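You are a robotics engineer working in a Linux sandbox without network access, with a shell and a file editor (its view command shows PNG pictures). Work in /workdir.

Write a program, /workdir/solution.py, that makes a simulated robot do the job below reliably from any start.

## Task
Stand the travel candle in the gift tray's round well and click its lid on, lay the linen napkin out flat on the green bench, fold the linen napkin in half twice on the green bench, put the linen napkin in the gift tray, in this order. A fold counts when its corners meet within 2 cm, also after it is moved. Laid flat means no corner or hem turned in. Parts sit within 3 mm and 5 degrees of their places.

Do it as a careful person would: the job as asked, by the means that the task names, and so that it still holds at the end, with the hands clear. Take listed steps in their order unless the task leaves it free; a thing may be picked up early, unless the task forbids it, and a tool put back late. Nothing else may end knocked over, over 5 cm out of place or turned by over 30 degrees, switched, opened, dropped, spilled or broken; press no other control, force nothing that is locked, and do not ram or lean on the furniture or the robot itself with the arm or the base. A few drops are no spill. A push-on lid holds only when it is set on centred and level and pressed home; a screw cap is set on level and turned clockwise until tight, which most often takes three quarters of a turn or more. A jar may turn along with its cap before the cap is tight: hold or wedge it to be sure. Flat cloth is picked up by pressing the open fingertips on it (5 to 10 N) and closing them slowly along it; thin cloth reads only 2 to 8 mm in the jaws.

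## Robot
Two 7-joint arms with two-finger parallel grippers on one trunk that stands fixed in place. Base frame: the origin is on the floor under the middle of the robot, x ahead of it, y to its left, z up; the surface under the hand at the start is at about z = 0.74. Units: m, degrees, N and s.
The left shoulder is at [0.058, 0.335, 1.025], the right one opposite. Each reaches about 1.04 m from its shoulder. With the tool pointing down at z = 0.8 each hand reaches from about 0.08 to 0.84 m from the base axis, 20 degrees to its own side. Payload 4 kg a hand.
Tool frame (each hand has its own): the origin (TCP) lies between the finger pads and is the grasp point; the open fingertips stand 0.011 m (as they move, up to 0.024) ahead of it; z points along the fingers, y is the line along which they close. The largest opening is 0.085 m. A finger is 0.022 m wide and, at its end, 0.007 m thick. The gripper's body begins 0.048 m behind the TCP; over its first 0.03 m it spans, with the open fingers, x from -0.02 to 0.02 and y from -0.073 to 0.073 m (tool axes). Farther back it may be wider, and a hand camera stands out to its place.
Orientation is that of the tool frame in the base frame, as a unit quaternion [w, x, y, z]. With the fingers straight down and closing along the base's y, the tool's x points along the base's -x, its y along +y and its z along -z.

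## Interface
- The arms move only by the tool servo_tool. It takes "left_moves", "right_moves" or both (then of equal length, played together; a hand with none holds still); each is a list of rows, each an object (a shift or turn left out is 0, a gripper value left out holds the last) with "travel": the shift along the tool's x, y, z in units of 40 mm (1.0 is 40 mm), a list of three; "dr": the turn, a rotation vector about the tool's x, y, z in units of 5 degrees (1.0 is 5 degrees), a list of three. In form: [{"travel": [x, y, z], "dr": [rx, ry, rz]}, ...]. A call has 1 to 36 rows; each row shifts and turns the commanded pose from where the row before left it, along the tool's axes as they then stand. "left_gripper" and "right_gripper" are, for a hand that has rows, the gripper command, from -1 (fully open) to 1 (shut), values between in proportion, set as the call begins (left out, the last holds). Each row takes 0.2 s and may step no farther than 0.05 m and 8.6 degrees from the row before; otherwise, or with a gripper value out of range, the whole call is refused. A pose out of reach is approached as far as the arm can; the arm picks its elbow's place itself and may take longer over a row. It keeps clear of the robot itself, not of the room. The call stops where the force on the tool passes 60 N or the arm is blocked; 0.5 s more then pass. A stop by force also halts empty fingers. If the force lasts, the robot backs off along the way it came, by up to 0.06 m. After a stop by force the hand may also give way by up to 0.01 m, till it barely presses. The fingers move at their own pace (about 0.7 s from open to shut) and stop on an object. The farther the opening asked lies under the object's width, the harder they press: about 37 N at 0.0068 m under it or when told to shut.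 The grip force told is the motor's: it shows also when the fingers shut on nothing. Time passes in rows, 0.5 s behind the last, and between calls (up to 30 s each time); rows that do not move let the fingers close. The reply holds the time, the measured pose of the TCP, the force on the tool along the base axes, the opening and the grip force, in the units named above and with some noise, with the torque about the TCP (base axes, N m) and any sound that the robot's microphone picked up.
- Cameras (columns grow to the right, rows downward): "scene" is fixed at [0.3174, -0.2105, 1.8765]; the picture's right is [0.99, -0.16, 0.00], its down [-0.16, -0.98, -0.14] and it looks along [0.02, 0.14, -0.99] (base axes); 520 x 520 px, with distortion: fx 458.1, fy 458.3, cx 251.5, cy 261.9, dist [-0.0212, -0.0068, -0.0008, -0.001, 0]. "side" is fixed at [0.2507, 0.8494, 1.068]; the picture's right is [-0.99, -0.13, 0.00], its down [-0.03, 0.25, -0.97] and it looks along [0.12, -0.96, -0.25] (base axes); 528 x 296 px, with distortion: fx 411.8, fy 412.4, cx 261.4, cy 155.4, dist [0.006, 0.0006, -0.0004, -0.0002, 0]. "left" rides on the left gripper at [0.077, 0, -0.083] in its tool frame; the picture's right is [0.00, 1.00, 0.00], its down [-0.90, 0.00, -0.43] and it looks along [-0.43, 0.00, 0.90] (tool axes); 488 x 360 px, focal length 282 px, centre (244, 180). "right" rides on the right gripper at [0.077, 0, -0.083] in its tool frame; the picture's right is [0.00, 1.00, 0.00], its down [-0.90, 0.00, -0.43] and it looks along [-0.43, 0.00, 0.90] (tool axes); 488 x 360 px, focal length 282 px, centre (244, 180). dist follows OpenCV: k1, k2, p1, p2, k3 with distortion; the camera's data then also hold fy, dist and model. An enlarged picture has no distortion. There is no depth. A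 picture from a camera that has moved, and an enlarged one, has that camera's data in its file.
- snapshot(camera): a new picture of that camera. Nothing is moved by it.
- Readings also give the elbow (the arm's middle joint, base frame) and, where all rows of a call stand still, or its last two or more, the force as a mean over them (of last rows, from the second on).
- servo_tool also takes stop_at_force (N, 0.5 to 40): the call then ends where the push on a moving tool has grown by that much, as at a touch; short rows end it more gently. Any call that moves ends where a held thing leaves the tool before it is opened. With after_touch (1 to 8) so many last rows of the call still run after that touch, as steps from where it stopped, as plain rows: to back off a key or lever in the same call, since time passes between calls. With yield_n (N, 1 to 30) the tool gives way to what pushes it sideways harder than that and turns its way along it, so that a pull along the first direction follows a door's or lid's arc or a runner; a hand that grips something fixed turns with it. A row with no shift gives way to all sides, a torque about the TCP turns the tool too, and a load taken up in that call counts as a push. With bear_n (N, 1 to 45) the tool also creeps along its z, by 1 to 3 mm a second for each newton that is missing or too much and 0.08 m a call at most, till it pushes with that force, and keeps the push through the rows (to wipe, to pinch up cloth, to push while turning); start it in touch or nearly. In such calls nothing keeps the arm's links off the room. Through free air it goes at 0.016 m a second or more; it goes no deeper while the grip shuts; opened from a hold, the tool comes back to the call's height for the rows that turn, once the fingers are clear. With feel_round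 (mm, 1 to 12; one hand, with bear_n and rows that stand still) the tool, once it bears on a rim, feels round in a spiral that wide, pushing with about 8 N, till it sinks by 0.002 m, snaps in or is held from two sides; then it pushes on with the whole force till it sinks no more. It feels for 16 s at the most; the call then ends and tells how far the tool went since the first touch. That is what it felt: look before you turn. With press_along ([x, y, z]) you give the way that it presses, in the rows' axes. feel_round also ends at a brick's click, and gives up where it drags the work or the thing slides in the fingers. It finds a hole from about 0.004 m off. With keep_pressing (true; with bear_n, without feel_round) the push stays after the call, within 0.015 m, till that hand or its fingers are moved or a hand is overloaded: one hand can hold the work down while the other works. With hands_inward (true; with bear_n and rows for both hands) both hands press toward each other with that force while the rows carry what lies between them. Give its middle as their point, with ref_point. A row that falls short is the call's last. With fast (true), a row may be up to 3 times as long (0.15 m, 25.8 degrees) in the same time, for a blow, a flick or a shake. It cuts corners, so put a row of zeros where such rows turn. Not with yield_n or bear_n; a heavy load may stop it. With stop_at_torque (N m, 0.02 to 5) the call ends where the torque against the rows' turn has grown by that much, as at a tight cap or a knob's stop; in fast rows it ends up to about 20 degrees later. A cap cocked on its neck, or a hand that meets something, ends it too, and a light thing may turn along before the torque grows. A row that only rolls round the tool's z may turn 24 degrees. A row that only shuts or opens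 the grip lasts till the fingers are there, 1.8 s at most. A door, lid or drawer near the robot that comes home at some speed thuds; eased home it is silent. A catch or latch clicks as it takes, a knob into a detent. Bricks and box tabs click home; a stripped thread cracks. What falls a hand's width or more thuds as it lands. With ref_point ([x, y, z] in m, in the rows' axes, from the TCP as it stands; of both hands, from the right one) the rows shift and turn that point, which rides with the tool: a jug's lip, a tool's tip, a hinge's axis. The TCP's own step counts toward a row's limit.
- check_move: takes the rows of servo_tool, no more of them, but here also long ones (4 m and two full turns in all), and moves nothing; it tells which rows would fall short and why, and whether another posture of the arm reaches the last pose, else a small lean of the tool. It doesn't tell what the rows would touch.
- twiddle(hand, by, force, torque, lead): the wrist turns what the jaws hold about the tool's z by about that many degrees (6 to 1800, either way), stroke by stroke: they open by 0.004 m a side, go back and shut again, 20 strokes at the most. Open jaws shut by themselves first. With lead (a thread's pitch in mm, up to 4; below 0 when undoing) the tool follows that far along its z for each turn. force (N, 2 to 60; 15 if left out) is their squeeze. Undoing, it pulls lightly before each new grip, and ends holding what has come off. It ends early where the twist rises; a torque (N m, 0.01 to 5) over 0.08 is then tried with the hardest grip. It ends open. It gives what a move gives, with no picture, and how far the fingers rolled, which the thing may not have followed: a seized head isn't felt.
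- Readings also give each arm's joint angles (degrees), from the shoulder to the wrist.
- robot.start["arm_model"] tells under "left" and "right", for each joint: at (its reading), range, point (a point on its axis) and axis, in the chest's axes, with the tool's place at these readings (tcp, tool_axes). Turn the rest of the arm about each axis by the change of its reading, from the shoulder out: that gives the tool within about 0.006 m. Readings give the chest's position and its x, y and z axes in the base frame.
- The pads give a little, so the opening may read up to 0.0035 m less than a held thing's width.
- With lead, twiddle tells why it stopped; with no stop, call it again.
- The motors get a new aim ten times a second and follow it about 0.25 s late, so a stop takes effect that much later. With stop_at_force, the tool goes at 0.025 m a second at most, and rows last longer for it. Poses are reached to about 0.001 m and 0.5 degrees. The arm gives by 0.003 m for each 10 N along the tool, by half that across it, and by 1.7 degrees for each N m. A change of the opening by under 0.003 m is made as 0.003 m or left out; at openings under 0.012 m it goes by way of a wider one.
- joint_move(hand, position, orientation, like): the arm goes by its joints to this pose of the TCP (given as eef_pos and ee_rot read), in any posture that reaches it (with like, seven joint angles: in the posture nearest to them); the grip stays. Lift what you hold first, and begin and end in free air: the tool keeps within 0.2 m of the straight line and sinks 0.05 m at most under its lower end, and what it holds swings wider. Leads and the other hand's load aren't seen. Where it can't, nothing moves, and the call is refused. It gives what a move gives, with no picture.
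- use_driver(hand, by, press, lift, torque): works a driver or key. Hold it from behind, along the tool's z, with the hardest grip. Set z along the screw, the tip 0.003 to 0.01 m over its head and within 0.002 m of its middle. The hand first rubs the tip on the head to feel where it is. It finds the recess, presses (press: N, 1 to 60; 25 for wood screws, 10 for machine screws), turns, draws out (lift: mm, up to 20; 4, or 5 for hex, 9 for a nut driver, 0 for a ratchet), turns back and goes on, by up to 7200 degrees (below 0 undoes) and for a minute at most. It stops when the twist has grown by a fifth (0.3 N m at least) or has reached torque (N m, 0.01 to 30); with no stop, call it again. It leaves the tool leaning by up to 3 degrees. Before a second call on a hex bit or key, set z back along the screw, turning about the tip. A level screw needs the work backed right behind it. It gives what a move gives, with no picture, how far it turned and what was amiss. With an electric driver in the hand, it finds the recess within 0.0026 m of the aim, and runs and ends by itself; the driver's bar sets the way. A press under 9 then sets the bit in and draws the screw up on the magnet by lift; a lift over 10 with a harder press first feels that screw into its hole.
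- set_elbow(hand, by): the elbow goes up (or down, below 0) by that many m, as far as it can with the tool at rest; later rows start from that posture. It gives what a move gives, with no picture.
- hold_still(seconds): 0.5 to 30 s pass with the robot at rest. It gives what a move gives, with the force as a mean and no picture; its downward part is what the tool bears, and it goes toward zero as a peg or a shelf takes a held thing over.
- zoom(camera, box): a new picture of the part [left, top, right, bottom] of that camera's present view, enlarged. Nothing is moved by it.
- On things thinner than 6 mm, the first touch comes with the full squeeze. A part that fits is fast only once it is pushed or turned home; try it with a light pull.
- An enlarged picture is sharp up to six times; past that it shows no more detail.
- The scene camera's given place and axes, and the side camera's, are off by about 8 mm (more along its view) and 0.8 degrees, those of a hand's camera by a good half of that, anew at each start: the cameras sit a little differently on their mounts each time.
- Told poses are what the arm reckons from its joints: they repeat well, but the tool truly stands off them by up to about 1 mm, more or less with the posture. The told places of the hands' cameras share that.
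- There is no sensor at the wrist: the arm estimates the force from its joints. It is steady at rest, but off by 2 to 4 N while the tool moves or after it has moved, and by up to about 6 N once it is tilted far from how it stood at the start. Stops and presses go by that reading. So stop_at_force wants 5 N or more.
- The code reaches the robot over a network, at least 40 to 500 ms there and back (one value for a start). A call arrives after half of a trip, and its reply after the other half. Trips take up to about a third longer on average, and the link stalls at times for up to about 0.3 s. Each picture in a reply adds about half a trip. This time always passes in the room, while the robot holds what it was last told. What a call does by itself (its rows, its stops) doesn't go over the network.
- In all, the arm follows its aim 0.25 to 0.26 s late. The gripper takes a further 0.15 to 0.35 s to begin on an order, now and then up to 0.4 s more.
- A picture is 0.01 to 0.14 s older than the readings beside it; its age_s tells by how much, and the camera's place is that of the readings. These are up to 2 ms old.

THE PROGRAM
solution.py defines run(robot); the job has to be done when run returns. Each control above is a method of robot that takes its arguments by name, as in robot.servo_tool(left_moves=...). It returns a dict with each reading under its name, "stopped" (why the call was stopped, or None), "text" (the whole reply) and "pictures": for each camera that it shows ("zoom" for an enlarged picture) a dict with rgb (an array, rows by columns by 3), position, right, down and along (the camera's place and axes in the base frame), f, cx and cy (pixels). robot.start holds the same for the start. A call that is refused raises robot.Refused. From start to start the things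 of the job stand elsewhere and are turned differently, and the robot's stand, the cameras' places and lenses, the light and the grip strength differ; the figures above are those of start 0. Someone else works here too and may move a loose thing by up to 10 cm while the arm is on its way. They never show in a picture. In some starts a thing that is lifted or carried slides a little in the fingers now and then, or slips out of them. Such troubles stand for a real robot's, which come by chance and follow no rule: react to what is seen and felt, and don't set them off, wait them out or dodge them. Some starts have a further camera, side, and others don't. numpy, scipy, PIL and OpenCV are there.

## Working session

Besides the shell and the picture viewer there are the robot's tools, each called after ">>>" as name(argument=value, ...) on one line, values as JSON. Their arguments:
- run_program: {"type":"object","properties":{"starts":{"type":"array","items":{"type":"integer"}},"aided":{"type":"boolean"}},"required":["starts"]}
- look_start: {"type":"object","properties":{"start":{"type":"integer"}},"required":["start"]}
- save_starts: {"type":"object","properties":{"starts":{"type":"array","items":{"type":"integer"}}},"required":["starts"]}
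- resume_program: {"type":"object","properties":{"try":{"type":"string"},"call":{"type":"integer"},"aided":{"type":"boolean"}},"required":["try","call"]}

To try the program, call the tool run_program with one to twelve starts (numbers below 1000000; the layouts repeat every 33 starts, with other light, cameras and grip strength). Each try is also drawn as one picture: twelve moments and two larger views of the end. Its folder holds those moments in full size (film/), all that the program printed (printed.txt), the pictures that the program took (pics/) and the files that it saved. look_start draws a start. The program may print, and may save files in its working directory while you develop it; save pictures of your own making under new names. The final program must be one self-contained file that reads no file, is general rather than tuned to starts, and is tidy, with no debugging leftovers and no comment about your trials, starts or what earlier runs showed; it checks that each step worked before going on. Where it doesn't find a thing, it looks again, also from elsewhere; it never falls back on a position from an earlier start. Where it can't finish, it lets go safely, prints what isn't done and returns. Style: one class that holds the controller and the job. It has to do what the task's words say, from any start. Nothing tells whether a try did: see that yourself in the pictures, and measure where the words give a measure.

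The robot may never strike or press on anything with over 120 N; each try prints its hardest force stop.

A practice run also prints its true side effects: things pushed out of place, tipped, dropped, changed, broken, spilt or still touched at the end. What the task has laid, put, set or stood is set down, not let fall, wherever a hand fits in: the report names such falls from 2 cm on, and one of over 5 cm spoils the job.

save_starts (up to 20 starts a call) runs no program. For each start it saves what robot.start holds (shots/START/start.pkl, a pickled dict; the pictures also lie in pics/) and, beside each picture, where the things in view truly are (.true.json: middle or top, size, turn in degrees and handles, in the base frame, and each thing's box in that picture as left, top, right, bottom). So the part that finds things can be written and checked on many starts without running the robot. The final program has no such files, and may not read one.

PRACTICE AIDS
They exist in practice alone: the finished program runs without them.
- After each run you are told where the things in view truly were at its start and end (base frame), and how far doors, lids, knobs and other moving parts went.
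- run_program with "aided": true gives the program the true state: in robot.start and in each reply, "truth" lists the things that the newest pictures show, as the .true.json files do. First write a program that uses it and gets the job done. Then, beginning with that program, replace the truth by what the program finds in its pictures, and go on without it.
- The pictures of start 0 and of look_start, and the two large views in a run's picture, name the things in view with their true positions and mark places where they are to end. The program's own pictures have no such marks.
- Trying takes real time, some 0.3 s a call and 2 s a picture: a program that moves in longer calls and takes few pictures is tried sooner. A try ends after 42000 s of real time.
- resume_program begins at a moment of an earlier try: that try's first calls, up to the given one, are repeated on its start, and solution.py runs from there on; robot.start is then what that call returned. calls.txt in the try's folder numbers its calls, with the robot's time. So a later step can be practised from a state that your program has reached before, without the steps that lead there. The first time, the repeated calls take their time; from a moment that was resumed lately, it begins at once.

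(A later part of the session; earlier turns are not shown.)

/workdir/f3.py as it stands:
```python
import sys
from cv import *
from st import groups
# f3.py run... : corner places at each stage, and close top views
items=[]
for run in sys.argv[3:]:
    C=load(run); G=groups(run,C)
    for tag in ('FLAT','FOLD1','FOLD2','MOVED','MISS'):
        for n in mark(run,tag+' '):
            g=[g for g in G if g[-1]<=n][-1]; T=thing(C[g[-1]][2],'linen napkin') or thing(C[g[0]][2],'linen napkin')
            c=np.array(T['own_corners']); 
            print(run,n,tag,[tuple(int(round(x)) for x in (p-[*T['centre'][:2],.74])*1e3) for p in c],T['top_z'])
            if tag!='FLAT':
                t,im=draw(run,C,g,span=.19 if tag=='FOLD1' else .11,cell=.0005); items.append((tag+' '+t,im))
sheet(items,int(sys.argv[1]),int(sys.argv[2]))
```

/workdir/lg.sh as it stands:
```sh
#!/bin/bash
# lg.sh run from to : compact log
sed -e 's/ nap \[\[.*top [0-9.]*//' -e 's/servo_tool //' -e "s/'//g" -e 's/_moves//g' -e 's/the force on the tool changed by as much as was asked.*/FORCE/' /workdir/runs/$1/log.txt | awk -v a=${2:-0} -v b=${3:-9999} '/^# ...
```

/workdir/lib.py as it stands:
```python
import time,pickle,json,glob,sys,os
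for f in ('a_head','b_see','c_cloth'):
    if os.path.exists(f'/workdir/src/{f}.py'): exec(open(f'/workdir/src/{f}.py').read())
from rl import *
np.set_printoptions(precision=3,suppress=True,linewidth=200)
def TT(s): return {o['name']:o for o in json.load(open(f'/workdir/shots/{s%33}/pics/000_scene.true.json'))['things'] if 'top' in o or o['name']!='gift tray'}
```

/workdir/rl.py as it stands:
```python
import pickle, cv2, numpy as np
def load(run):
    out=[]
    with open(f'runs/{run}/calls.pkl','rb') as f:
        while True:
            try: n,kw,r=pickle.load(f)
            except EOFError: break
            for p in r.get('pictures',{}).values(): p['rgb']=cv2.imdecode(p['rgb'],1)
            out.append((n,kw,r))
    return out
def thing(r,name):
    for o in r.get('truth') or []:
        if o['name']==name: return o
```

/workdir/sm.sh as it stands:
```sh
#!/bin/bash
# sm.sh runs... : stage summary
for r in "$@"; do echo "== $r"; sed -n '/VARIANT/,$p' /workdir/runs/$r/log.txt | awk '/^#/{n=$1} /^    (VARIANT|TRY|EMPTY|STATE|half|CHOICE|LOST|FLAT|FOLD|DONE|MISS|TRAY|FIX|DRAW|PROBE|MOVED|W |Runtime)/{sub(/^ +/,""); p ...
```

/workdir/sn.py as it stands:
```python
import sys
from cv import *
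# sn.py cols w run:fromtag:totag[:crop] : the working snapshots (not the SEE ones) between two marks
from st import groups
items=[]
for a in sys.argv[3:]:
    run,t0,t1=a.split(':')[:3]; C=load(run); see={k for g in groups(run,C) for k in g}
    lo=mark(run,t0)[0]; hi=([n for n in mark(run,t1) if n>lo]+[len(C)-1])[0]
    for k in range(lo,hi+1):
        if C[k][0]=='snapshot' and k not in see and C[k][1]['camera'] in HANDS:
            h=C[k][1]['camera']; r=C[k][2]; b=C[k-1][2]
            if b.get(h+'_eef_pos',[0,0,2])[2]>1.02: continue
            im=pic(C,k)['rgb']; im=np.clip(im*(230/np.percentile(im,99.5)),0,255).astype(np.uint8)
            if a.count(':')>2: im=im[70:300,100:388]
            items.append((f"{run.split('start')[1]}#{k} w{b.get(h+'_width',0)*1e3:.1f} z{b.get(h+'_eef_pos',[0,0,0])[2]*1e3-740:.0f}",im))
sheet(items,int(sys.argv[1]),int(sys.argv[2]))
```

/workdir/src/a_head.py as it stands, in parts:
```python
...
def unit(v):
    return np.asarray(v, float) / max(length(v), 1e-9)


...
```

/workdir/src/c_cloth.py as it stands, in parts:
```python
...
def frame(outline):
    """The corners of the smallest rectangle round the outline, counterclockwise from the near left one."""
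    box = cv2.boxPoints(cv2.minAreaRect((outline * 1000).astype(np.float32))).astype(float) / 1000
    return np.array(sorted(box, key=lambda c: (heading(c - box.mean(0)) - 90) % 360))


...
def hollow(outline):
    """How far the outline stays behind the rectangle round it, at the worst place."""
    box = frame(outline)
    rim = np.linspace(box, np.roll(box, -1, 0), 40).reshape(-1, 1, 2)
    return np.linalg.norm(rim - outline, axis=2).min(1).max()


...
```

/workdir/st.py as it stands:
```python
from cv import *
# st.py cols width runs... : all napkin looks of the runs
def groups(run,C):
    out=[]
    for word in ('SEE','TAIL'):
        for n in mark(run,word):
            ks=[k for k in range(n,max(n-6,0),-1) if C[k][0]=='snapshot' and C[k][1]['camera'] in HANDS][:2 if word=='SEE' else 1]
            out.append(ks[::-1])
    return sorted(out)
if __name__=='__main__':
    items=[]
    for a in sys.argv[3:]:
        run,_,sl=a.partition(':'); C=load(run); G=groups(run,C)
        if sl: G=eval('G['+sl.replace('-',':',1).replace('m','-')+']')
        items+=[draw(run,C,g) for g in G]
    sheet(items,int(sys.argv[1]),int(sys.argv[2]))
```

```bash
cd /workdir; cat cv.py; python ds.py $(ls runs | grep ^013) ; ./sm.sh 013_start3 013_start4 013_start7 013_start9 013_start26 013_start27
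```

```text
from lib import *
from mv import sheet,pic,mark
import ast
def mounts(run):
    t=open(f'/workdir/runs/{run}/log.txt').read()
    a=t.index('mount '); b=t.index('front',a)
    return eval(t[a+6:b],{'array':np.array})
def views_of(run,C,ks):
    M=mounts(run); mats={}
    for n,kw,r in C:
        if n=='snapshot' and kw['camera'] in HANDS and kw['camera'] not in mats: mats[kw['camera']]=make_view(r['pictures'][kw['camera']],kw['camera'])['mat']
    out=[]
    for k in ks:
        h=C[k][1]['camera']; p=pic(C,k); v=remount(make_view(p,h,mats[h]),M[h]); v['rgb']=p['rgb']; out.append(v)
    return out
def topview(views,mid,span=0.22,cell=0.001,z=0.742):
    pts=grid_around(mid,span,cell,z); acc=0;w=0
    for v in views:
        d=pts-v['at']; wt=sample(v,v['clear'],pts)*(-d[...,2]/np.linalg.norm(d,axis=-1))**120+1e-30*sample(v,np.ones(v['clear'].shape),pts)
        acc=acc+sample(v,v['rgb'],pts)*wt[...,None]; w=w+wt
    im=(acc/(w[...,None]+1e-40))[::-1,::-1]; im=np.clip(im*200/np.percentile(im,99),0,255).astype(np.uint8).copy()
    return im,lambda p:(int(round((mid[1]+span-p[1])/cell)),int(round((mid[0]+span-p[0])/cell)))
def feet(im,px,at,R,op,h,ok=True):
    tip=at+R[:,2]*tip_ahead(op)
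    for sg in (-1,1):
        c=tip+sg*R[:,1]*(op/2+0.0035)
        cv2.polylines(im,[np.array([px(c+a*0.011*R[:,0]+d*0.0035*R[:,1]) for a,d in ((1,1),(1,-1),(-1,-1),(-1,1))])],True,(255,0,0) if not ok else (255,255,0) if h=='left' else (0,255,0),2)
def napkin_of(run,C,ks,views,mid):
    pts=grid_around(mid,0.4,0.0015,0.742); free=np.ones(pts.shape[:2],bool)
    t=open(f'/workdir/runs/{run}/log.txt').read(); ls=[l for l in t.split('\n') if ' well ' in l and ' at ' in l]
    if ls:
        w=np.array(eval(ls[-1].split('well')[1])); free=(np.abs(pts[...,:2]-w-[0.111,0])-TRAY_SIZE/2).max(-1)>0.012
    return find_napkin(views,pts,free)
def draw(run,C,ks,span=0.22,cell=0.001,marks=True):
    views=views_of(run,C,ks); T=None
    for k in ks:
        T=thing(C[k][2],'linen napkin') or T
    mid=np.array(T['centre'][:2]) if T else np.mean([on_plane(v,v['centre'],0.74)[:2] for v in views],0)
    f=napkin_of(run,C,ks,views,mid)
    if f: mid=(f['outline'].min(0)+f['outline'].max(0))/2
    im,px=topview(views,mid,span,cell); tag=''
    if f and marks:
        o,whole=f['outline'],f['whole']
        for p in o[::4]: cv2.circle(im,px(p),0,(0,255,255) if whole else (255,0,255),-1)
        for v in vertices(o): cv2.putText(im,f"{v['angle']:.0f}/{v['square']:.1f}"[:].replace('/0.','/.'),px(v['at']-0.015*v['inward']+[0,.02]),0,.35,(255,255,255),1)
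        b=frame(o); tag=f' {length(b[1]-b[0]):.3f}x{length(b[2]-b[1]):.3f} h{hollow(o)*1000:.0f}'
        if callable(marks): tag+=marks(f,im,px)
        else:
            for k in range(ks[-1]+1,len(C)):
                n,kw,r=C[k]
                if n=='snapshot': break
                if 'bear_n' in kw and any(kw.get(h+'_gripper')==1 for h in HANDS):
                    for h in HANDS:
                        if kw.get(h+'_gripper')==1:
                            b=C[k-1][2]; q=b[h+'_ee_rot']; R=Rotation.from_quat(q[1:]+q[:1]).as_matrix(); op=b[h+'_width']
                            feet(im,px,np.array(b[h+'_eef_pos']),R,op,h,r[h+'_width']>0.0005); tag+=f" {r[h+'_width']*1e3:.1f}"
                    break
    if T:
        for i,c in enumerate(T['own_corners']): cv2.circle(im,px(c),3,(0,0,255),1); cv2.putText(im,str(i),(px(c)[0]+4,px(c)[1]+4),0,.4,(0,0,255),1)
    return (f'{run.split("start")[1]}#{ks[0]}'+tag,im)
if __name__=='__main__':
    items=[]
    for a in sys.argv[3:]:
        run,ks=a.split(':'); C=load(run)
        for g in ks.split('/'): items.append(draw(run,C,list(map(int,g.split(',')))))
    sheet(items,int(sys.argv[1]),int(sys.argv[2]))
013_start0 18
013_start1 16
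013_start2 14
013_start26 14
013_start27 16
013_start3 15
013_start4 15
013_start5 20
013_start6 17
013_start7 15
013_start8 16
013_start9 15
== 013_start3
VARIANT B 1 .03 .055 0
 #79 [158,212] h82 a0.022 .21 top64 [113,113,32]  C (0,F) W .0036 .0041 half .0832 
 #99 [226,264] h111 a0.033 .32 top36 [112,122] C (0,F) W .002 .0024 half .1572 
 #119 [186,349] h72 a0.047 .42 top50 [91,102] C (0,T) W .0028 .0024 half .1352 
 #139 [272,331] h32 a0.084 .74 top30 C (-1,T) W .002 .0024 half .1598 
 #161 [332,337] h21 a0.104 .93 top20 DRAW 1 
 #173 [336,337] h12 a0.110 1.0 top13 FLAT W .002 .002 
 #190 [171,338] h11 a0.055 .5 top15 [25,8] FOLDS 1 TRY ['left','right'] .005 .002 7 8 W .0032 .0036 
 #208 [171,172] h12 a0.028 .25 top20 [19,16,22,20,21,7] FOLDS 2 W scoop .0048 
 #242 TRAY [171,178] h7 a0.029 .26 top22 [24,7,12,25,27,7] True [0.0987,.0873] W .002 
 #263 [161,314] h96 a0.033 .32 top31 [32,11]  C (0,F) W .002 .0036 half .1197 
 #282 [299,329] h37 a0.090 .8 top23 C (-1,T) W .002 .0024 half .1568 
 #304 [329,337] h17 a0.104 .94 top22 DRAW 1 
 #316 [338,338] h9 a0.111 .99 top8 FLAT W .002 .002 
 #333 [167,339] h11 a0.053 .5 top21 [7,5] FOLDS 1 TRY ['left','right'] .005 .002 7 8 W .0036 .0024 TRY ['right'] .003 .004 2 14 W .0036 
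 #359 [172,177] h18 a0.029 .26 top20 [16,15,10,16,17,6]  C (0,F) W .0024 .002 half .07 
 #378 [163,303] h27 a0.045 .41 top36 [61,111] 
== 013_start4
VARIANT B 0 .033 .045 0
 #117 [161,235] h47 a0.028 .27 top65 [121,125,18]  C (0,F) W .0043 .0036 half .1351 
 #137 [234,281] h109 a0.046 .41 top42 [76] C (0,F) W .0032 .0025 half .1051 
 #157 [219,290] h73 a0.051 .46 top41 [90] C (-1,F) W .0025 .0029 half .1445 
 #180 [304,328] h39 a0.089 .81 top35 C (1,T) W .0022 .0022 half .1487 
 #202 [315,340] h41 a0.098 .88 top16 C (-1,T) W .0025 .0025 half .1563 
 #225 [327,337] h22 a0.106 .94 top15 DRAW 1 
 #237 [336,336] h11 a0.110 1.0 top8 FLAT W .0022 .0025 
 #254 [170,340] h11 a0.055 .51 top14 [7,8] FOLDS 1 TRY ['left','right'] .005 .002 7 8 W .0029 .0036 TRY ['left'] .003 .004 2 14 W .004 
 #281 [193,215] h52 a0.031 .3 top33 [88,98,29,10,82,92]  C (0,F) W .0022 .0061 half .092 
 #301 [140,192] h30 a0.023 .22 top49 [96,69,21,85,103,73] C (0,F) W .0025 .0032 half .0875 
 #321 [165,251] h68 a0.029 .27 top35 [135,15,125,126] C (0,F) W .0022 .0043 half .0892 
 #341 [171,191] h68 a0.023 .22 top63 [24,14,30] C (0,F) W .0025 .0022 half .1439 
 #361 [249,317] h94 a0.054 .48 top29 [31] C (-1,T) W .0025 .0014 LOST 
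 #385 [212,398] h138 a0.054 .5 top29 [59,99,148] 
== 013_start7
VARIANT A 0 .03 .055 1
 #117 [156,245] h55 a0.027 .25 top64 [100,139,40]  C (0,F) W .0027 .0015 half .1254 
 #141 [146,424] h117 a0.036 .35 top34 C (0,T) W .003 .0027 half .1462 
 #161 [326,334] h59 a0.098 .88 top31 C (-1,T) W .0027 .0023 half .1504 
 #184 [322,334] h11 a0.103 .92 top18 DRAW 1 
 #196 [336,337] h13 a0.109 .98 top10 FLAT W .0023 .0023 
 #213 [168,339] h9 a0.055 .51 top14 [15,10] FOLDS 1 TRY ['left','right'] .005 .004 2 8 W .003 .0046 
 #231 [169,180] h15 a0.028 .27 top31 [8,8,66,2,66,67]  C (0,F) W .0053 .0068 half .0726 
 #250 [180,191] h67 a0.024 .22 top48 [40,56,133,36,115] C (0,F) W .0023 .0049 half .0818 
 #270 [180,219] h65 a0.026 .24 top40 [60,39,135,70] C (0,F) W .0027 .0027 LOST 
 #294 [201,332] h72 a0.050 .46 top31 [81,139] C (0,T) W .0023 .0027 half .0687 
 #313 [184,268] h66 a0.040 .37 top33 [126,87,106,110] C (0,F) W .0042 .0027 half .1272 
 #333 [153,280] h63 a0.032 .29 top47 [41,31] C (0,F) W .0042 .0034 half .0835 
 #353 [235,301] h84 a0.050 .46 top38 [60] 
== 013_start9
VARIANT C 1 .033 .045 0
 #95 [168,272] h73 a0.030 .27 top68 [120,51]  C (0,F) W .0051 .0021 half .0915 
 #115 [235,295] h71 a0.054 .48 top47 [94] C (-1,F) W .0009 .0021 LOST 
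 #138 [176,418] h107 a0.040 .39 top32 [120,50] C (0,T) W .0 .0027 EMPTY 
 #153 [178,411] h108 a0.039 .38 top29 [116,147,48] C (0,T) W .0024 .0024 half .0984 
 #173 [238,260] h33 a0.051 .46 top41 C (-1,T) W .0027 .0021 half .0984 
 #195 [250,291] h20 a0.067 .6 top33 C (-1,F) W .0045 .0021 half .1477 
 #218 [331,337] h13 a0.107 .96 top18 DRAW 1 
 #230 [336,337] h7 a0.110 .99 top10 FLAT W .0021 .0021 
 #247 [170,339] h12 a0.055 .51 top16 [3,9] FOLDS 1 TRY ['left','right'] .005 .004 4 15 W .0027 .0033 TRY ['left'] .002 .001 4 8 W .0021 TRY ['left'] .009 .008 7 20 W .0039 
 #282 [186,201] h49 a0.029 .27 top31 [34,104,103,70,72,37]  C (0,F) W .0036 .0072 half .0753 
 #301 [165,202] h53 a0.025 .23 top41 [66,137,87,100,85,65] C (0,F) W .0021 .0021 half .0845 
 #321 [234,316] h52 a0.060 .53 top32 C (-1,F) W .0039 .0015 half .1145 
 #343 [327,328] h46 a0.094 .85 top34 C (1,T) W .0021 .0063 half .154 
 #366 [338,339] h14 a0.110 .98 top14 
== 013_start26
VARIANT A 0 .03 .055 0
 #111 [177,224] h57 a0.025 .23 top78 [108,116]  C (0,F) W .004 .0028 half .0738 
 #131 [228,300] h94 a0.048 .44 top53 [142] C (0,T) W .0025 .0037 half .1188 
 #155 [286,342] h73 a0.085 .77 top24 C (-1,T) W .0031 .0043 half .1315 
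 #178 [290,333] h44 a0.089 .8 top21 C (-1,F) W .0025 .0025 half .1763 
 #203 [134,371] h68 a0.034 .34 top49 [128,101] C (0,F) W .0037 .0124 half .177 
 #223 [184,412] h131 a0.039 .35 top39 C (0,F) W .0047 .0025 LOST 
 #247 [142,326] h72 a0.032 .3 top48 [51,81] C (0,T) W .0025 .0025 half .1368 
 #267 [302,336] h40 a0.093 .84 top20 C (-1,T) W .0028 .0025 LOST 
 #290 [190,389] h138 a0.047 .44 top33 [94,58,86] C (0,F) W .0028 .0019 half .1684 
 #310 [295,327] h141 a0.065 .58 top24 C (-1,F) W .0043 .0025 half .1297 
 #333 [301,316] h61 a0.080 .73 top23 C (-1,F) W .0043 .0031 half .1541 
 #356 [321,326] h59 a0.084 .75 top32 
== 013_start27
VARIANT B 1 .033 .045 1
 #95 [173,238] h55 a0.027 .25 top62 [109,129,21]  C (0,F) W .0023 .0115 half .106 
 #115 [267,284] h54 a0.061 .54 top41 C (-1,F) W .004 .0053 LOST 
 #138 [158,365] h80 a0.034 .33 top41 [98,110] C (0,T) W .0044 .0023 half .1225 
 #158 [304,334] h60 a0.090 .8 top28 C (-1,T) W .0023 .0023 half .1583 
 #181 [336,340] h11 a0.110 .98 top15 DRAW 1 
 #193 [337,339] h7 a0.111 1.0 top7 FLAT W .0023 .0021 
 #210 [170,339] h8 a0.056 .51 top13 [8,4] FOLDS 1 TRY ['left','right'] .005 .002 7 8 W .0036 .0027 TRY ['right'] .003 .004 2 14 W .004 
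 #237 [172,184] h16 a0.029 .27 top16 [9,21,22,13,14,3]  C (0,F) W .0032 .0036 half .0778 
 #256 [179,304] h112 a0.036 .34 top34 [20,20,1] C (0,F) W .0027 .0044 half .1352 
 #276 [160,288] h87 a0.034 .32 top37 [27,31,23] C (0,F) W .0032 .0027 half .0812 
 #296 [159,260] h63 a0.026 .24 top40 [99,127,82] C (0,F) W .004 .0032 half .1167 
 #316 [249,292] h95 a0.050 .45 top35 [74] C (-1,F) W .0115 .0023 half .1401 
 #339 [313,339] h42 a0.100 .9 top22 DRAW 1 
 #351 [335,336] h34 a0.109 .96 top19 DRAW -1 
 #363 [337,341] h35 a0.110 .97 top19 C (-1,F) W .0027 .0023 half .1602 
 #386 [334,342] h38 a0.105 .92 top25 
```

```bash
cd /workdir; python f3.py 4 390 012_start0 012_start1 012_start3 012_start4 012_start9 | grep -v FLAT
```

```text
012_start0 255 FOLD1 [(121, 138, 1), (117, 142, 1), (-184, -2, 5), (-184, -3, 1)] 0.757
012_start0 277 FOLD2 [(81, 63, 2), (84, 61, 3), (66, 92, 1), (74, 91, 1)] 0.765
012_start0 318 MOVED [(95, 41, 1), (84, 41, 5), (75, 84, 1), (86, 81, 1)] 0.788
012_start0 348 MISS [(91, 47, 1), (69, 51, 6), (70, 89, 1), (81, 86, 1)] 0.788
012_start1 303 FOLD1 [(119, 130, 1), (-181, 0, 1), (-189, 2, 1), (108, 148, 2)] 0.763
012_start1 325 FOLD2 [(82, 70, 2), (80, 74, 2), (75, 81, 1), (84, 83, 6)] 0.762
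012_start1 363 MOVED [(71, 63, 14), (81, 69, 8), (68, 88, 1), (88, 65, 15)] 0.766
012_start3 309 FOLD1 [(119, 139, 1), (112, 136, 2), (-186, 0, 1), (-163, -11, 0)] 0.753
012_start3 331 FOLD2 [(82, 77, 8), (79, 76, 8), (72, 74, 1), (75, 62, 12)] 0.762
012_start3 369 MOVED [(79, 78, 5), (76, 61, 4), (72, 80, 1), (80, 74, 3)] 0.761
012_start4 286 FOLD1 [(120, 138, 2), (-185, -5, 3), (-181, -1, 3), (114, 136, 3)] 0.757
012_start4 308 FOLD2 [(82, 76, 4), (78, 76, 1), (65, 80, 2), (79, 73, 7)] 0.759
012_start4 349 MOVED [(97, 39, 3), (92, 38, 1), (38, 87, 6), (41, 74, 22)] 0.788
012_start9 285 FOLD1 [(117, 141, 1), (110, 117, 1), (-184, -5, 1), (-183, -3, 2)] 0.755
012_start9 307 FOLD2 [(80, 81, 9), (77, 71, 2), (77, 79, 1), (54, 85, 3)] 0.768
012_start9 345 MOVED [(68, 87, 4), (72, 81, 2), (71, 81, 1), (39, 64, 1)] 0.758
```

View /workdir/v/m.png

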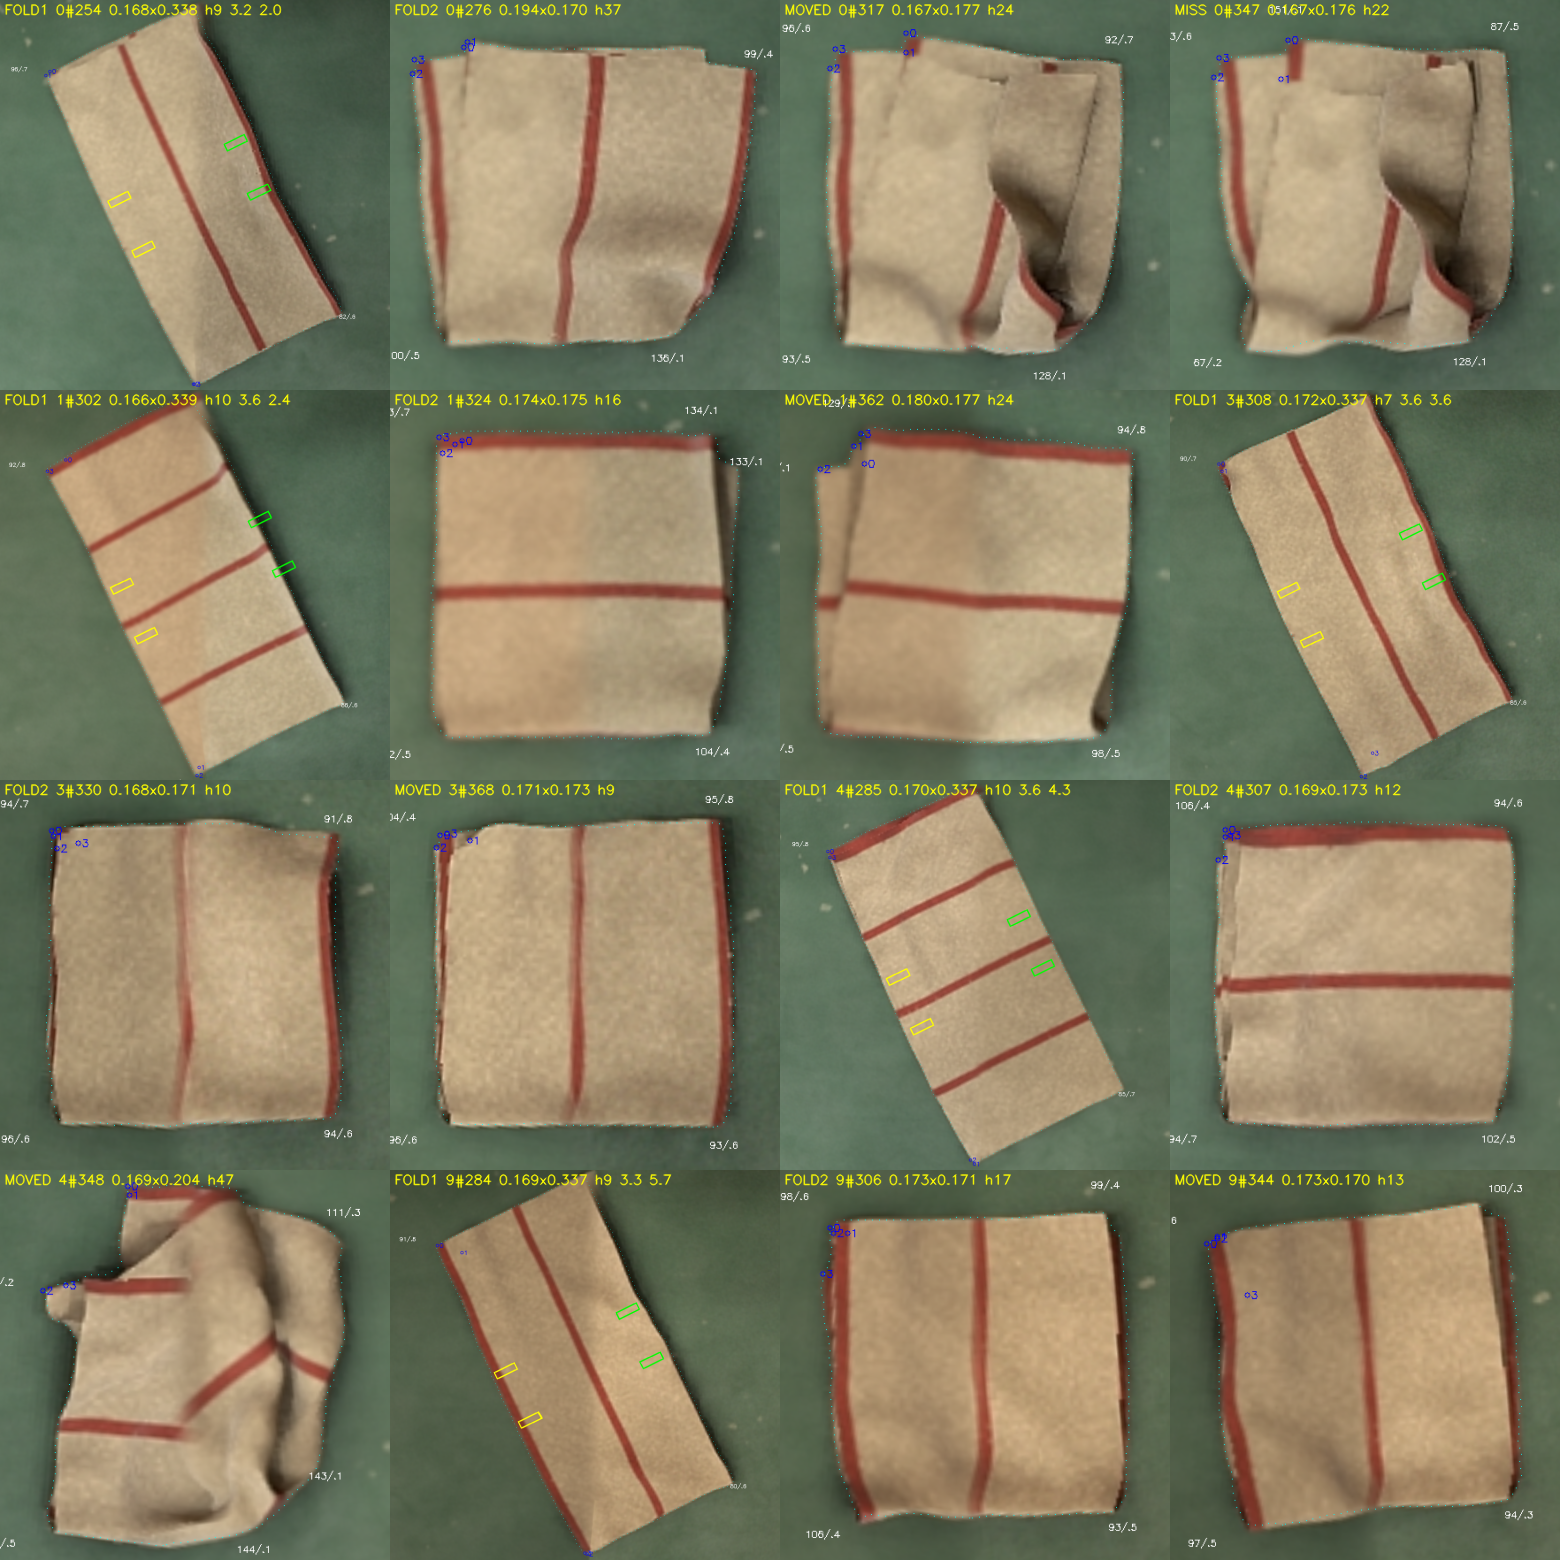

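```bash
cd /workdir; cat > an5.py <<'E'
import sys,pickle
from lib import *
for run in sys.argv[1:]:
    D=pickle.load(open(f'ds/{run}.pkl','rb')); print(run)
    for d in D:
        T=d['T']; o=d['napkin']['outline']
        if T['lies_open']<0.85: continue
        box=frame(o); c=np.array(T['own_corners']); s=''
        for i,p in enumerate(c):
            k=np.linalg.norm(box-p[:2],axis=1).argmin()
            u=unit(box[(k+1)%4]-box[k]); v=unit(box[(k-1)%4]-box[k])
            s+=f" | {'NL NR FR FL'.split()[k]} {(p[:2]-box[k])@u*1e3:4.0f},{(p[:2]-box[k])@v*1e3:4.0f} z{p[2]*1e3-740:3.0f}"
        print(f"  #{d['k']} t{d['time']:.0f} way{d['way']} h{hollow(o)*1e3:3.0f} top{T['top_z']*1e3-740:3.0f}"+s)
E
python an5.py 013_start5 013_start1 013_start6 013_start27 013_start3 013_start0 013_start7 013_start2
```

```text
013_start5
  #188 t411 way1.0 h 30 top 21 | FL    5,   2 z  1 | NL   28,  18 z 21 | NR    8,   4 z  1 | FR   32,  44 z  1
  #200 t433 wayNone h 29 top 17 | FL    5,   3 z  1 | NL   24,  21 z 17 | NR    6,   2 z  1 | FR   37,  36 z  1
  #212 t450 wayNone h 28 top 16 | FL    4,   1 z  1 | NL   26,  21 z 16 | NR    4,   5 z  1 | FR   35,  35 z  1
  #234 t510 way-1.0 h 28 top 25 | NL   10,  -2 z  1 | NR   25,  19 z 12 | FR    1,  16 z  1 | FL   38,  37 z  1
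  #246 t527 wayNone h 28 top 13 | NL   10,  -0 z  2 | NR   25,  19 z 13 | FR    3,   4 z  1 | FL   39,  36 z  1
  #258 t548 wayNone h 29 top 13 | NL    7,  -1 z  1 | NR   20,  20 z 13 | FR    4,   4 z  1 | FL   39,  36 z  1
  #281 t608 way1.0 h 21 top 14 | NL    5,   0 z  7 | NR   19,  23 z 13 | FR    5,  14 z  1 | FL   24,  26 z  1
  #293 t630 wayNone h 18 top 13 | NL    3,  -1 z  2 | NR   21,  19 z 13 | FR    8,   4 z  1 | FL   25,  21 z  1
  #305 t649 wayNone h 18 top 12 | NL    7,   0 z  2 | NR   21,  21 z 12 | FR    5,   2 z  1 | FL   21,  19 z  1
  #328 t706 way1.0 h 40 top 28 | FL    2,   6 z  1 | NL   23,  18 z 13 | NR    8,  -2 z  1 | FR   32,  33 z  1
  #351 t766 way1.0 h 30 top 16 | FL    3,   4 z  1 | NL   24,  20 z 13 | NR    9,   0 z  1 | FR    8,  42 z  4
  #374 t824 way1.0 h 59 top 32 | FL    3,   3 z  1 | NL   28,  19 z 13 | NR    6,  -1 z  1 | FR   22,  88 z  4
  #397 t881 way1.0 h 68 top 21 | FL    4,   4 z  1 | NL   33,  23 z 12 | NR    4,   2 z  1 | FR   43,  91 z 13
  #400 t882 wayNone h 72 top 21 | FL    3,   4 z  1 | NL   30,  27 z 12 | NR    5,   2 z  1 | FR   41,  94 z 13
013_start1
  #175 t369 way-1.0 h 59 top 22 | FL   19,   8 z  1 | FR   27,  55 z 11 | NR   -1,   2 z  1 | NL   13,  21 z  3
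  #198 t426 way1.0 h 37 top 18 | FR   34,   5 z  1 | NR    5,  11 z 17 | NL    1,   5 z  1 | FL   11,  54 z  1
  #221 t482 way-1.0 h 17 top 17 | FR   14,   8 z  3 | NR    2,   3 z  6 | NL    5,   0 z  1 | FL    8,  16 z  2
  #233 t501 wayNone h 16 top 11 | FR   23,   9 z  1 | NR    7,  -0 z 11 | NL    3,   2 z  1 | FL    3,  15 z  1
  #245 t524 wayNone h 18 top 19 | FR    5,   9 z  9 | NR    2,   1 z  7 | NL    3,   3 z  1 | FL    4,  20 z  3
  #268 t582 way-1.0 h 19 top 18 | FR   12,   9 z  5 | NR    2,   4 z  6 | NL    5,  -0 z  1 | FL    6,  17 z  2
  #280 t601 wayNone h 11 top 10 | FR   -3,   7 z  8 | NR    4,   3 z  7 | NL    2,   0 z  1 | FL    2,  14 z  2
  #343 t761 way-1.0 h 28 top 26 | FR    1,   5 z  1 | NR   14,  12 z  1 | NL    8,  -0 z  1 | FL    6,  17 z  2
  #366 t816 way1.0 h 28 top 18 | FR    2,  40 z  1 | NR   11,   4 z 10 | NL    6,   1 z  1 | FL   15,  24 z  1
  #378 t839 wayNone h 27 top 11 | FR   -0,   8 z  1 | NR    2,   7 z  7 | NL    1,   0 z  1 | FL    7,  28 z  3
  #390 t858 wayNone h 21 top  8 | FR    1,   3 z  1 | NR    3,   9 z  8 | NL    2,   1 z  1 | FL    3,  23 z  3
013_start6
  #239 t582 way-1.0 h 28 top 17 | FR   11,  42 z  1 | FL   -0,   1 z  1 | NL    6,   4 z  1 | NR    3,   3 z  3
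  #251 t602 wayNone h 24 top 16 | FR    6,  37 z  1 | FL   -1,   1 z  1 | NL    6,   3 z  1 | NR    5,   4 z  4
  #263 t627 wayNone h 20 top 17 | FR   11,  28 z  1 | FL    1,   1 z  3 | NL    5,   2 z  1 | NR    4,   3 z  5
  #286 t684 way-1.0 h 20 top 20 | NR    9,  38 z  1 | FR    2,   0 z  2 | FL    4,  -1 z  1 | NL    4,   2 z  4
  #298 t706 wayNone h 21 top 16 | NR    9,  38 z  1 | FR    2,   2 z  2 | FL    3,  -0 z  1 | NL    0,   6 z  6
  #310 t730 wayNone h 21 top 16 | NR    8,  34 z  1 | FR    2,   1 z  2 | FL    4,  -1 z  1 | NL    0,   3 z  6
  #333 t790 way-1.0 h 22 top 23 | NR   13,  36 z  1 | FR    2,   0 z  1 | FL    5,  -1 z  1 | NL    7,   1 z  4
  #345 t811 wayNone h 22 top 15 | NR   14,  36 z  1 | FR    3,  -0 z  2 | FL    4,  -0 z  1 | NL    5,   4 z  7
  #357 t835 wayNone h 18 top 15 | NR   13,  32 z  1 | FR    2,  -1 z  2 | FL    5,  -0 z  1 | NL    3,   3 z  6
  #380 t895 way-1.0 h 20 top 13 | NR    9,  36 z  1 | FR    2,   3 z  1 | FL    4,   1 z  1 | NL    7,   1 z  4
013_start27
  #181 t391 way-1.0 h 11 top 15 | NR    1,   2 z  1 | FR   10,   6 z  5 | FL    4,   9 z 15 | NL    1,   4 z  3
  #193 t410 wayNone h  6 top  7 | NR    0,   2 z  1 | FR    5,   6 z  4 | FL    0,   5 z  2 | NL    1,   5 z  3
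  #339 t762 way-1.0 h 40 top 22 | FL    3,  15 z  7 | FR   41,  46 z 19 | NR    6,   5 z  1 | NL    2,   7 z  1
  #351 t780 wayNone h 34 top 19 | FL    3,   7 z  2 | FR   42,  36 z 17 | NR    2,   5 z  1 | NL   -0,   6 z  1
  #363 t801 wayNone h 36 top 19 | FL    4,  11 z  2 | FR   45,  37 z 17 | NR    1,   4 z  1 | NL    1,   3 z  1
  #386 t855 way-1.0 h 36 top 25 | NL    7,  -0 z  1 | FL   36,  37 z 25 | FR    1,   8 z  1 | NR   -3,  12 z  1
013_start3
  #161 t378 way-1.0 h 20 top 20 | NR   -1,   9 z  1 | FR   12,  24 z 13 | FL    5,   9 z 13 | NL    2,   1 z  1
  #173 t396 wayNone h 12 top 13 | NR    2,   4 z  1 | FR   13,  11 z 13 | FL    4,   1 z 11 | NL   -0,   5 z  1
  #304 t716 way-1.0 h 18 top 22 | FR    4,   5 z  1 | NR   -2,  10 z  1 | NL    3,   2 z  1 | FL    4,   5 z  1
  #316 t735 wayNone h  8 top  8 | FR    0,   4 z  1 | NR    3,   5 z  1 | NL    2,   5 z  1 | FL    3,   4 z  1
013_start0
  #202 t446 way-1.0 h 31 top 17 | NR   -0,   7 z  1 | NL   31,  43 z  1 | FL   34,   4 z  1 | FR   17,   5 z  1
  #217 t483 wayNone h 36 top 19 | NR   -0,   6 z  1 | NL   32,  49 z  1 | FL   27,   5 z  1 | FR    4,   2 z  1
  #251 t565 wayNone h 18 top 24 | NR   17,   1 z  1 | NL   -1,  20 z  1 | FL   31,   5 z  1 | FR   12,   1 z  1
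  #263 t585 wayNone h 30 top 16 | NR   18,   2 z  1 | NL    0,  22 z  1 | FL   31,   3 z  1 | FR   11,   0 z  1
  #286 t644 way-1.0 h 21 top 16 | NR   17,   3 z  1 | NL    1,  16 z  1 | FL   20,   3 z  1 | FR   10,  51 z  3
  #298 t663 wayNone h 18 top 17 | NR   17,   2 z  1 | NL    3,  17 z  1 | FL   14,  -1 z  1 | FR    9,  50 z  3
  #310 t686 wayNone h 24 top 16 | NR   17,   1 z  1 | NL    1,  16 z  1 | FL   16,   0 z  1 | FR   15,  55 z  3
  #333 t744 way-1.0 h 23 top 16 | NR   17,   2 z  1 | NL    3,  17 z  1 | FL   20,   0 z  1 | FR   16,  51 z  4
  #345 t765 wayNone h 22 top 17 | NR   17,   1 z  1 | NL    1,  18 z  1 | FL   16,  -0 z  1 | FR    8,  54 z  3
  #357 t788 wayNone h 26 top 16 | NR   17,   2 z  1 | NL   -0,  17 z  1 | FL   17,   0 z  1 | FR   16,  55 z  3
  #380 t847 way-1.0 h 24 top 16 | NR   15,   2 z  1 | NL   -1,  18 z  1 | FL   16,   1 z  1 | FR   13,  55 z  4
  #392 t866 wayNone h 20 top 17 | NR   17,   1 z  1 | NL    1,  18 z  1 | FL   15,  -0 z  1 | FR    9,  52 z  2
013_start7
  #161 t348 way1.0 h 61 top 31 | FL    3,  -1 z 15 | FR   34,  85 z  1 | NR    2,  -0 z 10 | NL    7,  11 z  1
  #184 t420 way-1.0 h 11 top 18 | FL    2,   3 z  7 | FR    8,   0 z  3 | NR   12,  -3 z  7 | NL   13,  -0 z  1
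  #196 t445 wayNone h 13 top 10 | FL    3,   1 z  4 | FR    7,   4 z  3 | NR    9,  -3 z  1 | NL   16,  -1 z  1
013_start2
  #142 t315 way-1.0 h 12 top 12 | FR    6,   2 z  1 | NR    0,  13 z  2 | NL   -0,   3 z  3 | FL    4,   0 z  1
  #154 t336 wayNone h 11 top  6 | FR    3,   1 z  1 | NR    3,  11 z  2 | NL    2,   2 z  6 | FL    2,  -0 z  1
```

```bash
cd /workdir; ./lg.sh 013_start3 208 246 | cut -c1-230; python sn.py 4 390 013_start3:FOLDS:TRAY 012_start3:FOLD2:MOVED
```

```text
#208 snapshot {camera: right} real 1
    SEE
    STATE [171, 172] h12 a0.028 0.25 top20 [19, 16, 22, 20, 21, 7]
    FOLDS 2
#209 joint_move {hand: left, position: [0.354, 0.25, 1.1], orientation: [0.0, -0.131, 0.991, 0.0], like: [-3.978, 35.0, -30.0, 85.0, 20.0, 65.0, 148.978]} real 27 t=492.9 | l [0.3543, 0.2502, 1.1] F[0.7, -2.5, 
#210 joint_move {hand: right, position: [0.354, -0.2, 1.1], orientation: [0.0, 0.131, 0.991, 0.0], like: [4.517, 35.0, -30.0, 85.0, 20.0, 65.0, 140.483]} real 27 t=506.3 | r [0.3544, -0.2, 1.0999] F[0.8, -1.2, 
#211 snapshot {camera: left} real 1
#212 snapshot {camera: right} real 1
#213 joint_move {hand: right, position: [0.501, -0.369, 1.1], orientation: [0.0, 0.707, 0.707, 0.0], like: [-24.403, 35.0, -30.0, 85.0, 20.0, 65.0, 94.403]} real 6 t=509.9 | r [0.5009, -0.3687, 1.0997] F[0.1, 0
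#214 snapshot {camera: right} real 1
#215 joint_move {hand: right, position: [0.504, -0.385, 1.0], orientation: [0.0, 0.996, 0.0, 0.087], like: [-26.451, 35.0, -30.0, 85.0, 20.0, 65.0, 6.451]} real 11 t=515.8 | r [0.5042, -0.3857, 1.0001] F[0.1, -
#216 snapshot {camera: right} real 1
#217 joint_move {hand: left, position: [0.36, 0.42, 1.0], orientation: [0.0, 0.985, 0.174, 0.0], like: [-35.72, 35.0, -30.0, 85.0, 20.0, 65.0, -4.28]} real 17 t=524.7 | l [0.3603, 0.4193, 0.9997] F[0.3, -0.5, 1
#218 joint_move {hand: right, position: [0.464, 0.001, 0.89], orientation: [0.0, -0.707, 0.707, 0.0], like: [19.601, 35.0, -30.0, 85.0, 20.0, 65.0, -129.619]} real 16 t=532.3 | r [0.4641, 0.0012, 0.8897] F[-0.4
#219 {right: 2, right_gripper: 0.082} real 3 t=533.8 | r [0.4639, 0.0013, 0.8085] F[0.0, -0.7, -1.0] w0.0392 g0.1
#220 {right: 2} real 2 t=534.8 | r [0.4645, 0.0005, 0.7798] F[0.9, -0.6, 0.7] w0.0392 g0.0
#221 {right: 2} real 4 t=535.9 | r [0.4645, 0.0015, 0.77] F[0.0, -0.5, -0.1] w0.0392 g0.0
#222 {right: 7, bear_n: 8} real 13 t=537.9 | r [0.465, 0.0018, 0.764] F[-1.6, -2.9, 7.6] w0.0396 g1.3
#223 {right: 2, bear_n: 8, right_gripper: 0.271} real 12 t=539.4 | r [0.4688, 0.003, 0.7647] F[-3.6, -1.3, 7.3] w0.0321 g1.7
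#224 {right: 2, bear_n: 8, right_gripper: 0.435} real 9 t=540.4 | r [0.4721, 0.0025, 0.765] F[-3.9, 0.0, 6.0] w0.0239 g0.4
#225 {right: 2, bear_n: 8, right_gripper: 0.6} real 11 t=541.4 | r [0.4771, 0.0015, 0.7655] F[-2.9, 0.3, 8.5] w0.0172 g3.3
#226 {right: 2, bear_n: 8, right_gripper: 1.0} real 21 t=542.9 | r [0.4806, 0.0016, 0.7659] F[-1.7, -0.5, 8.9] w0.0048 g11.7
#227 {right: 1} real 12 t=543.7 | r [0.4806, 0.0016, 0.7659] F[-1.6, -0.5, 8.9] w0.0048 g11.5
#228 snapshot {camera: right} real 2
    W scoop 0.0048
#229 {right: 22} real 59 t=548.9 | r [0.5335, -0.2755, 0.8149] F[0.2, -0.6, 0.0] w0.0043 g9.7
#230 snapshot {camera: right} real 2
#231 {right: 4} real 17 t=550.5 | r [0.5347, -0.3253, 0.8198] F[-0.6, -0.6, -0.5] w0.0043 g9.2
#232 snapshot {camera: right} real 2
#233 {right: 9} real 31 t=553.0 | r [0.5345, -0.4445, 0.7772] F[1.1, 0.1, -0.2] w0.0043 g9.7
#234 snapshot {camera: right} real 3
#235 {right: 5, bear_n: 5} real 23 t=554.8 | r [0.5352, -0.4443, 0.7716] F[-0.2, -1.6, 5.1] w0.0048 g10.2
#236 {right: 2, bear_n: 5, right_gripper: 0.661} real 18 t=556.3 | r [0.5352, -0.4484, 0.7714] F[0.0, -1.7, 3.3] w0.0144 g0.0
#237 {right: 2, bear_n: 5, right_gripper: 0.435} real 14 t=557.8 | r [0.5354, -0.4535, 0.771] F[-1.3, -1.3, 4.6] w0.0237 g0.1
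#238 snapshot {camera: right} real 2
#239 {right: 3} real 7 t=559.2 | r [0.5345, -0.4531, 0.8876] F[0.9, -0.3, -1.5] w0.0237 g0.1
#240 joint_move {hand: right, position: [0.504, -0.385, 1.0], orientation: [0.0, 0.996, 0.0, 0.087], like: [-26.451, 35.0, -30.0, 85.0, 20.0, 65.0, 6.451]} real 3 t=561.1 | r [0.5038, -0.3848, 1.0001] F[1.1, -0
#241 {right: 1, right_gripper: -1.0} real 2 t=562.4 | r [0.504, -0.386, 0.9997] F[-0.8, -0.3, -0.1] w0.0853 g0.1
#242 snapshot {camera: right} real 1
    TRAY [171, 178] h7 a0.029 0.26 top22 [24, 7, 12, 25, 27, 7] True [0.0987, 0.0873]
#243 snapshot {camera: right} real 1
#244 zoom {camera: right, box: [146, 40, 318, 199]} real 1
#245 zoom {camera: right, box: [135, 18, 224, 108]} real 1
#246 joint_move {hand: right, position: [0.579, -0.341, 0.89], orientation: [0.0, 0.924, -0.383, 0.0], like: [-20.648, 35.0, -30.0, 85.0, 20.0, 65.0, -44.352]} real 6 t=566.5 | r [0.5785, -0.3409, 0.89] F[0.6, 
```

View /workdir/v/m.png

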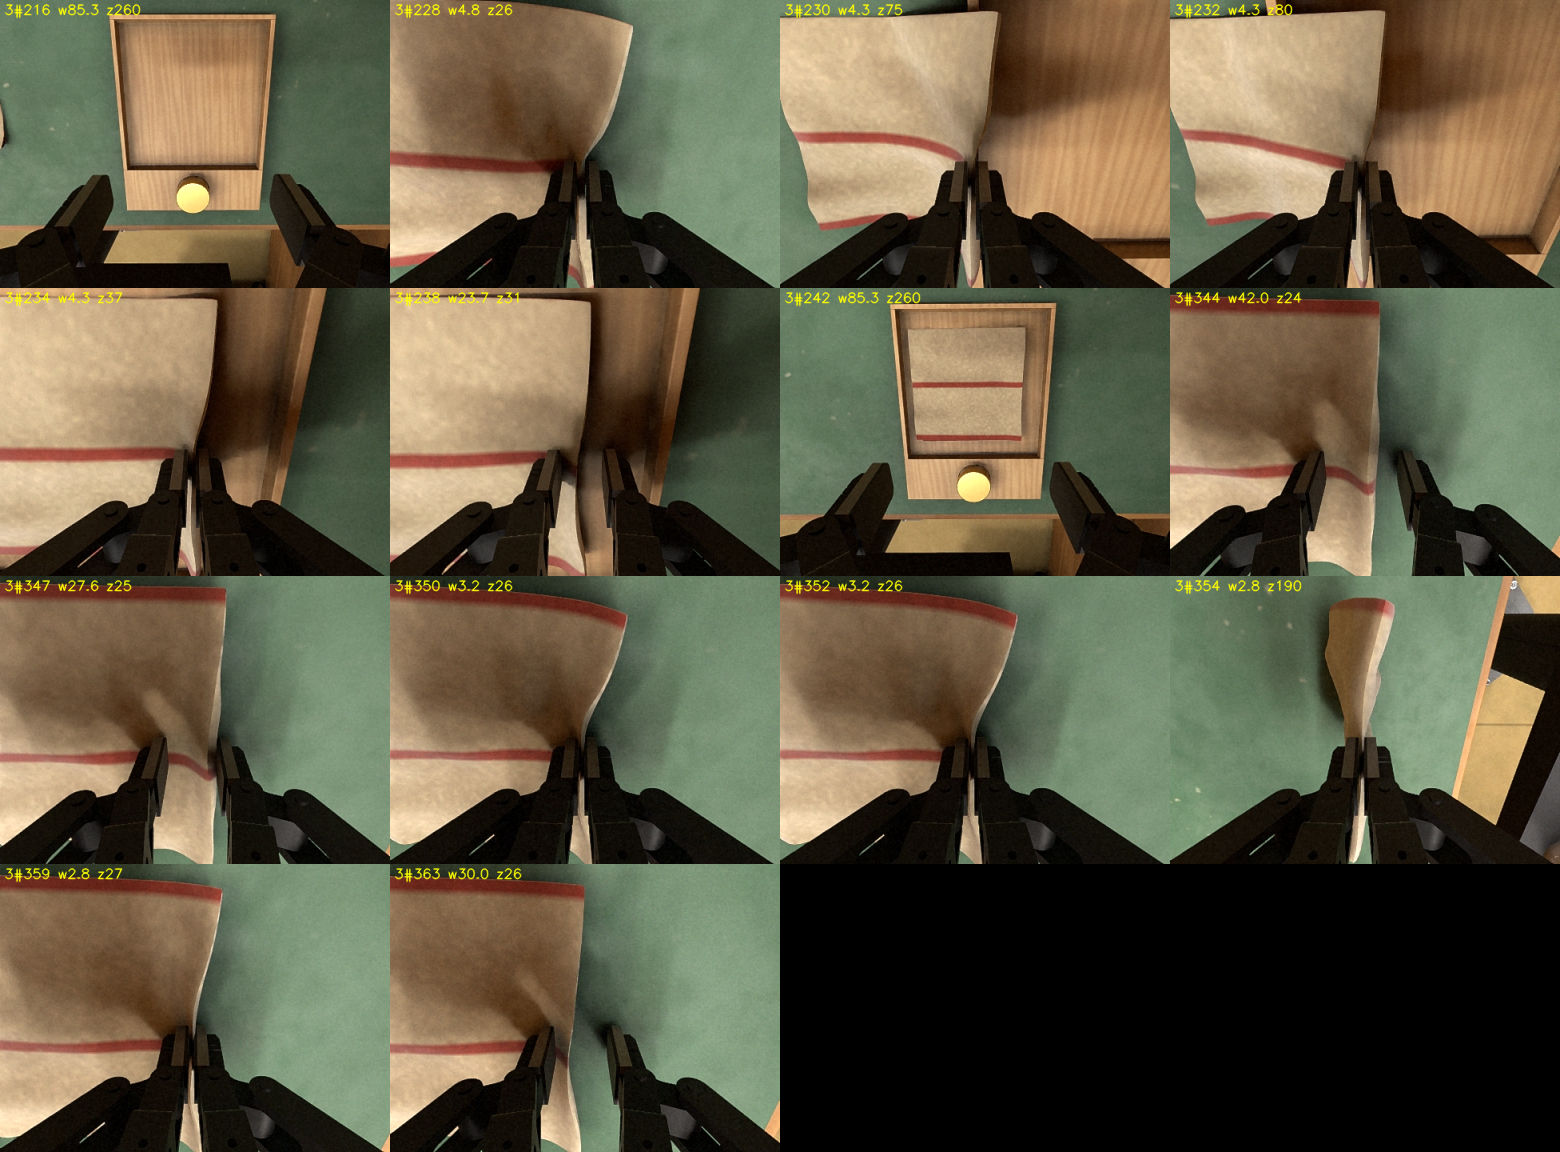

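```bash
cd /workdir; python st.py 6 260 013_start2:5-14 013_start8:7-13 013_start26:3-12
```

```text
(no output)
```

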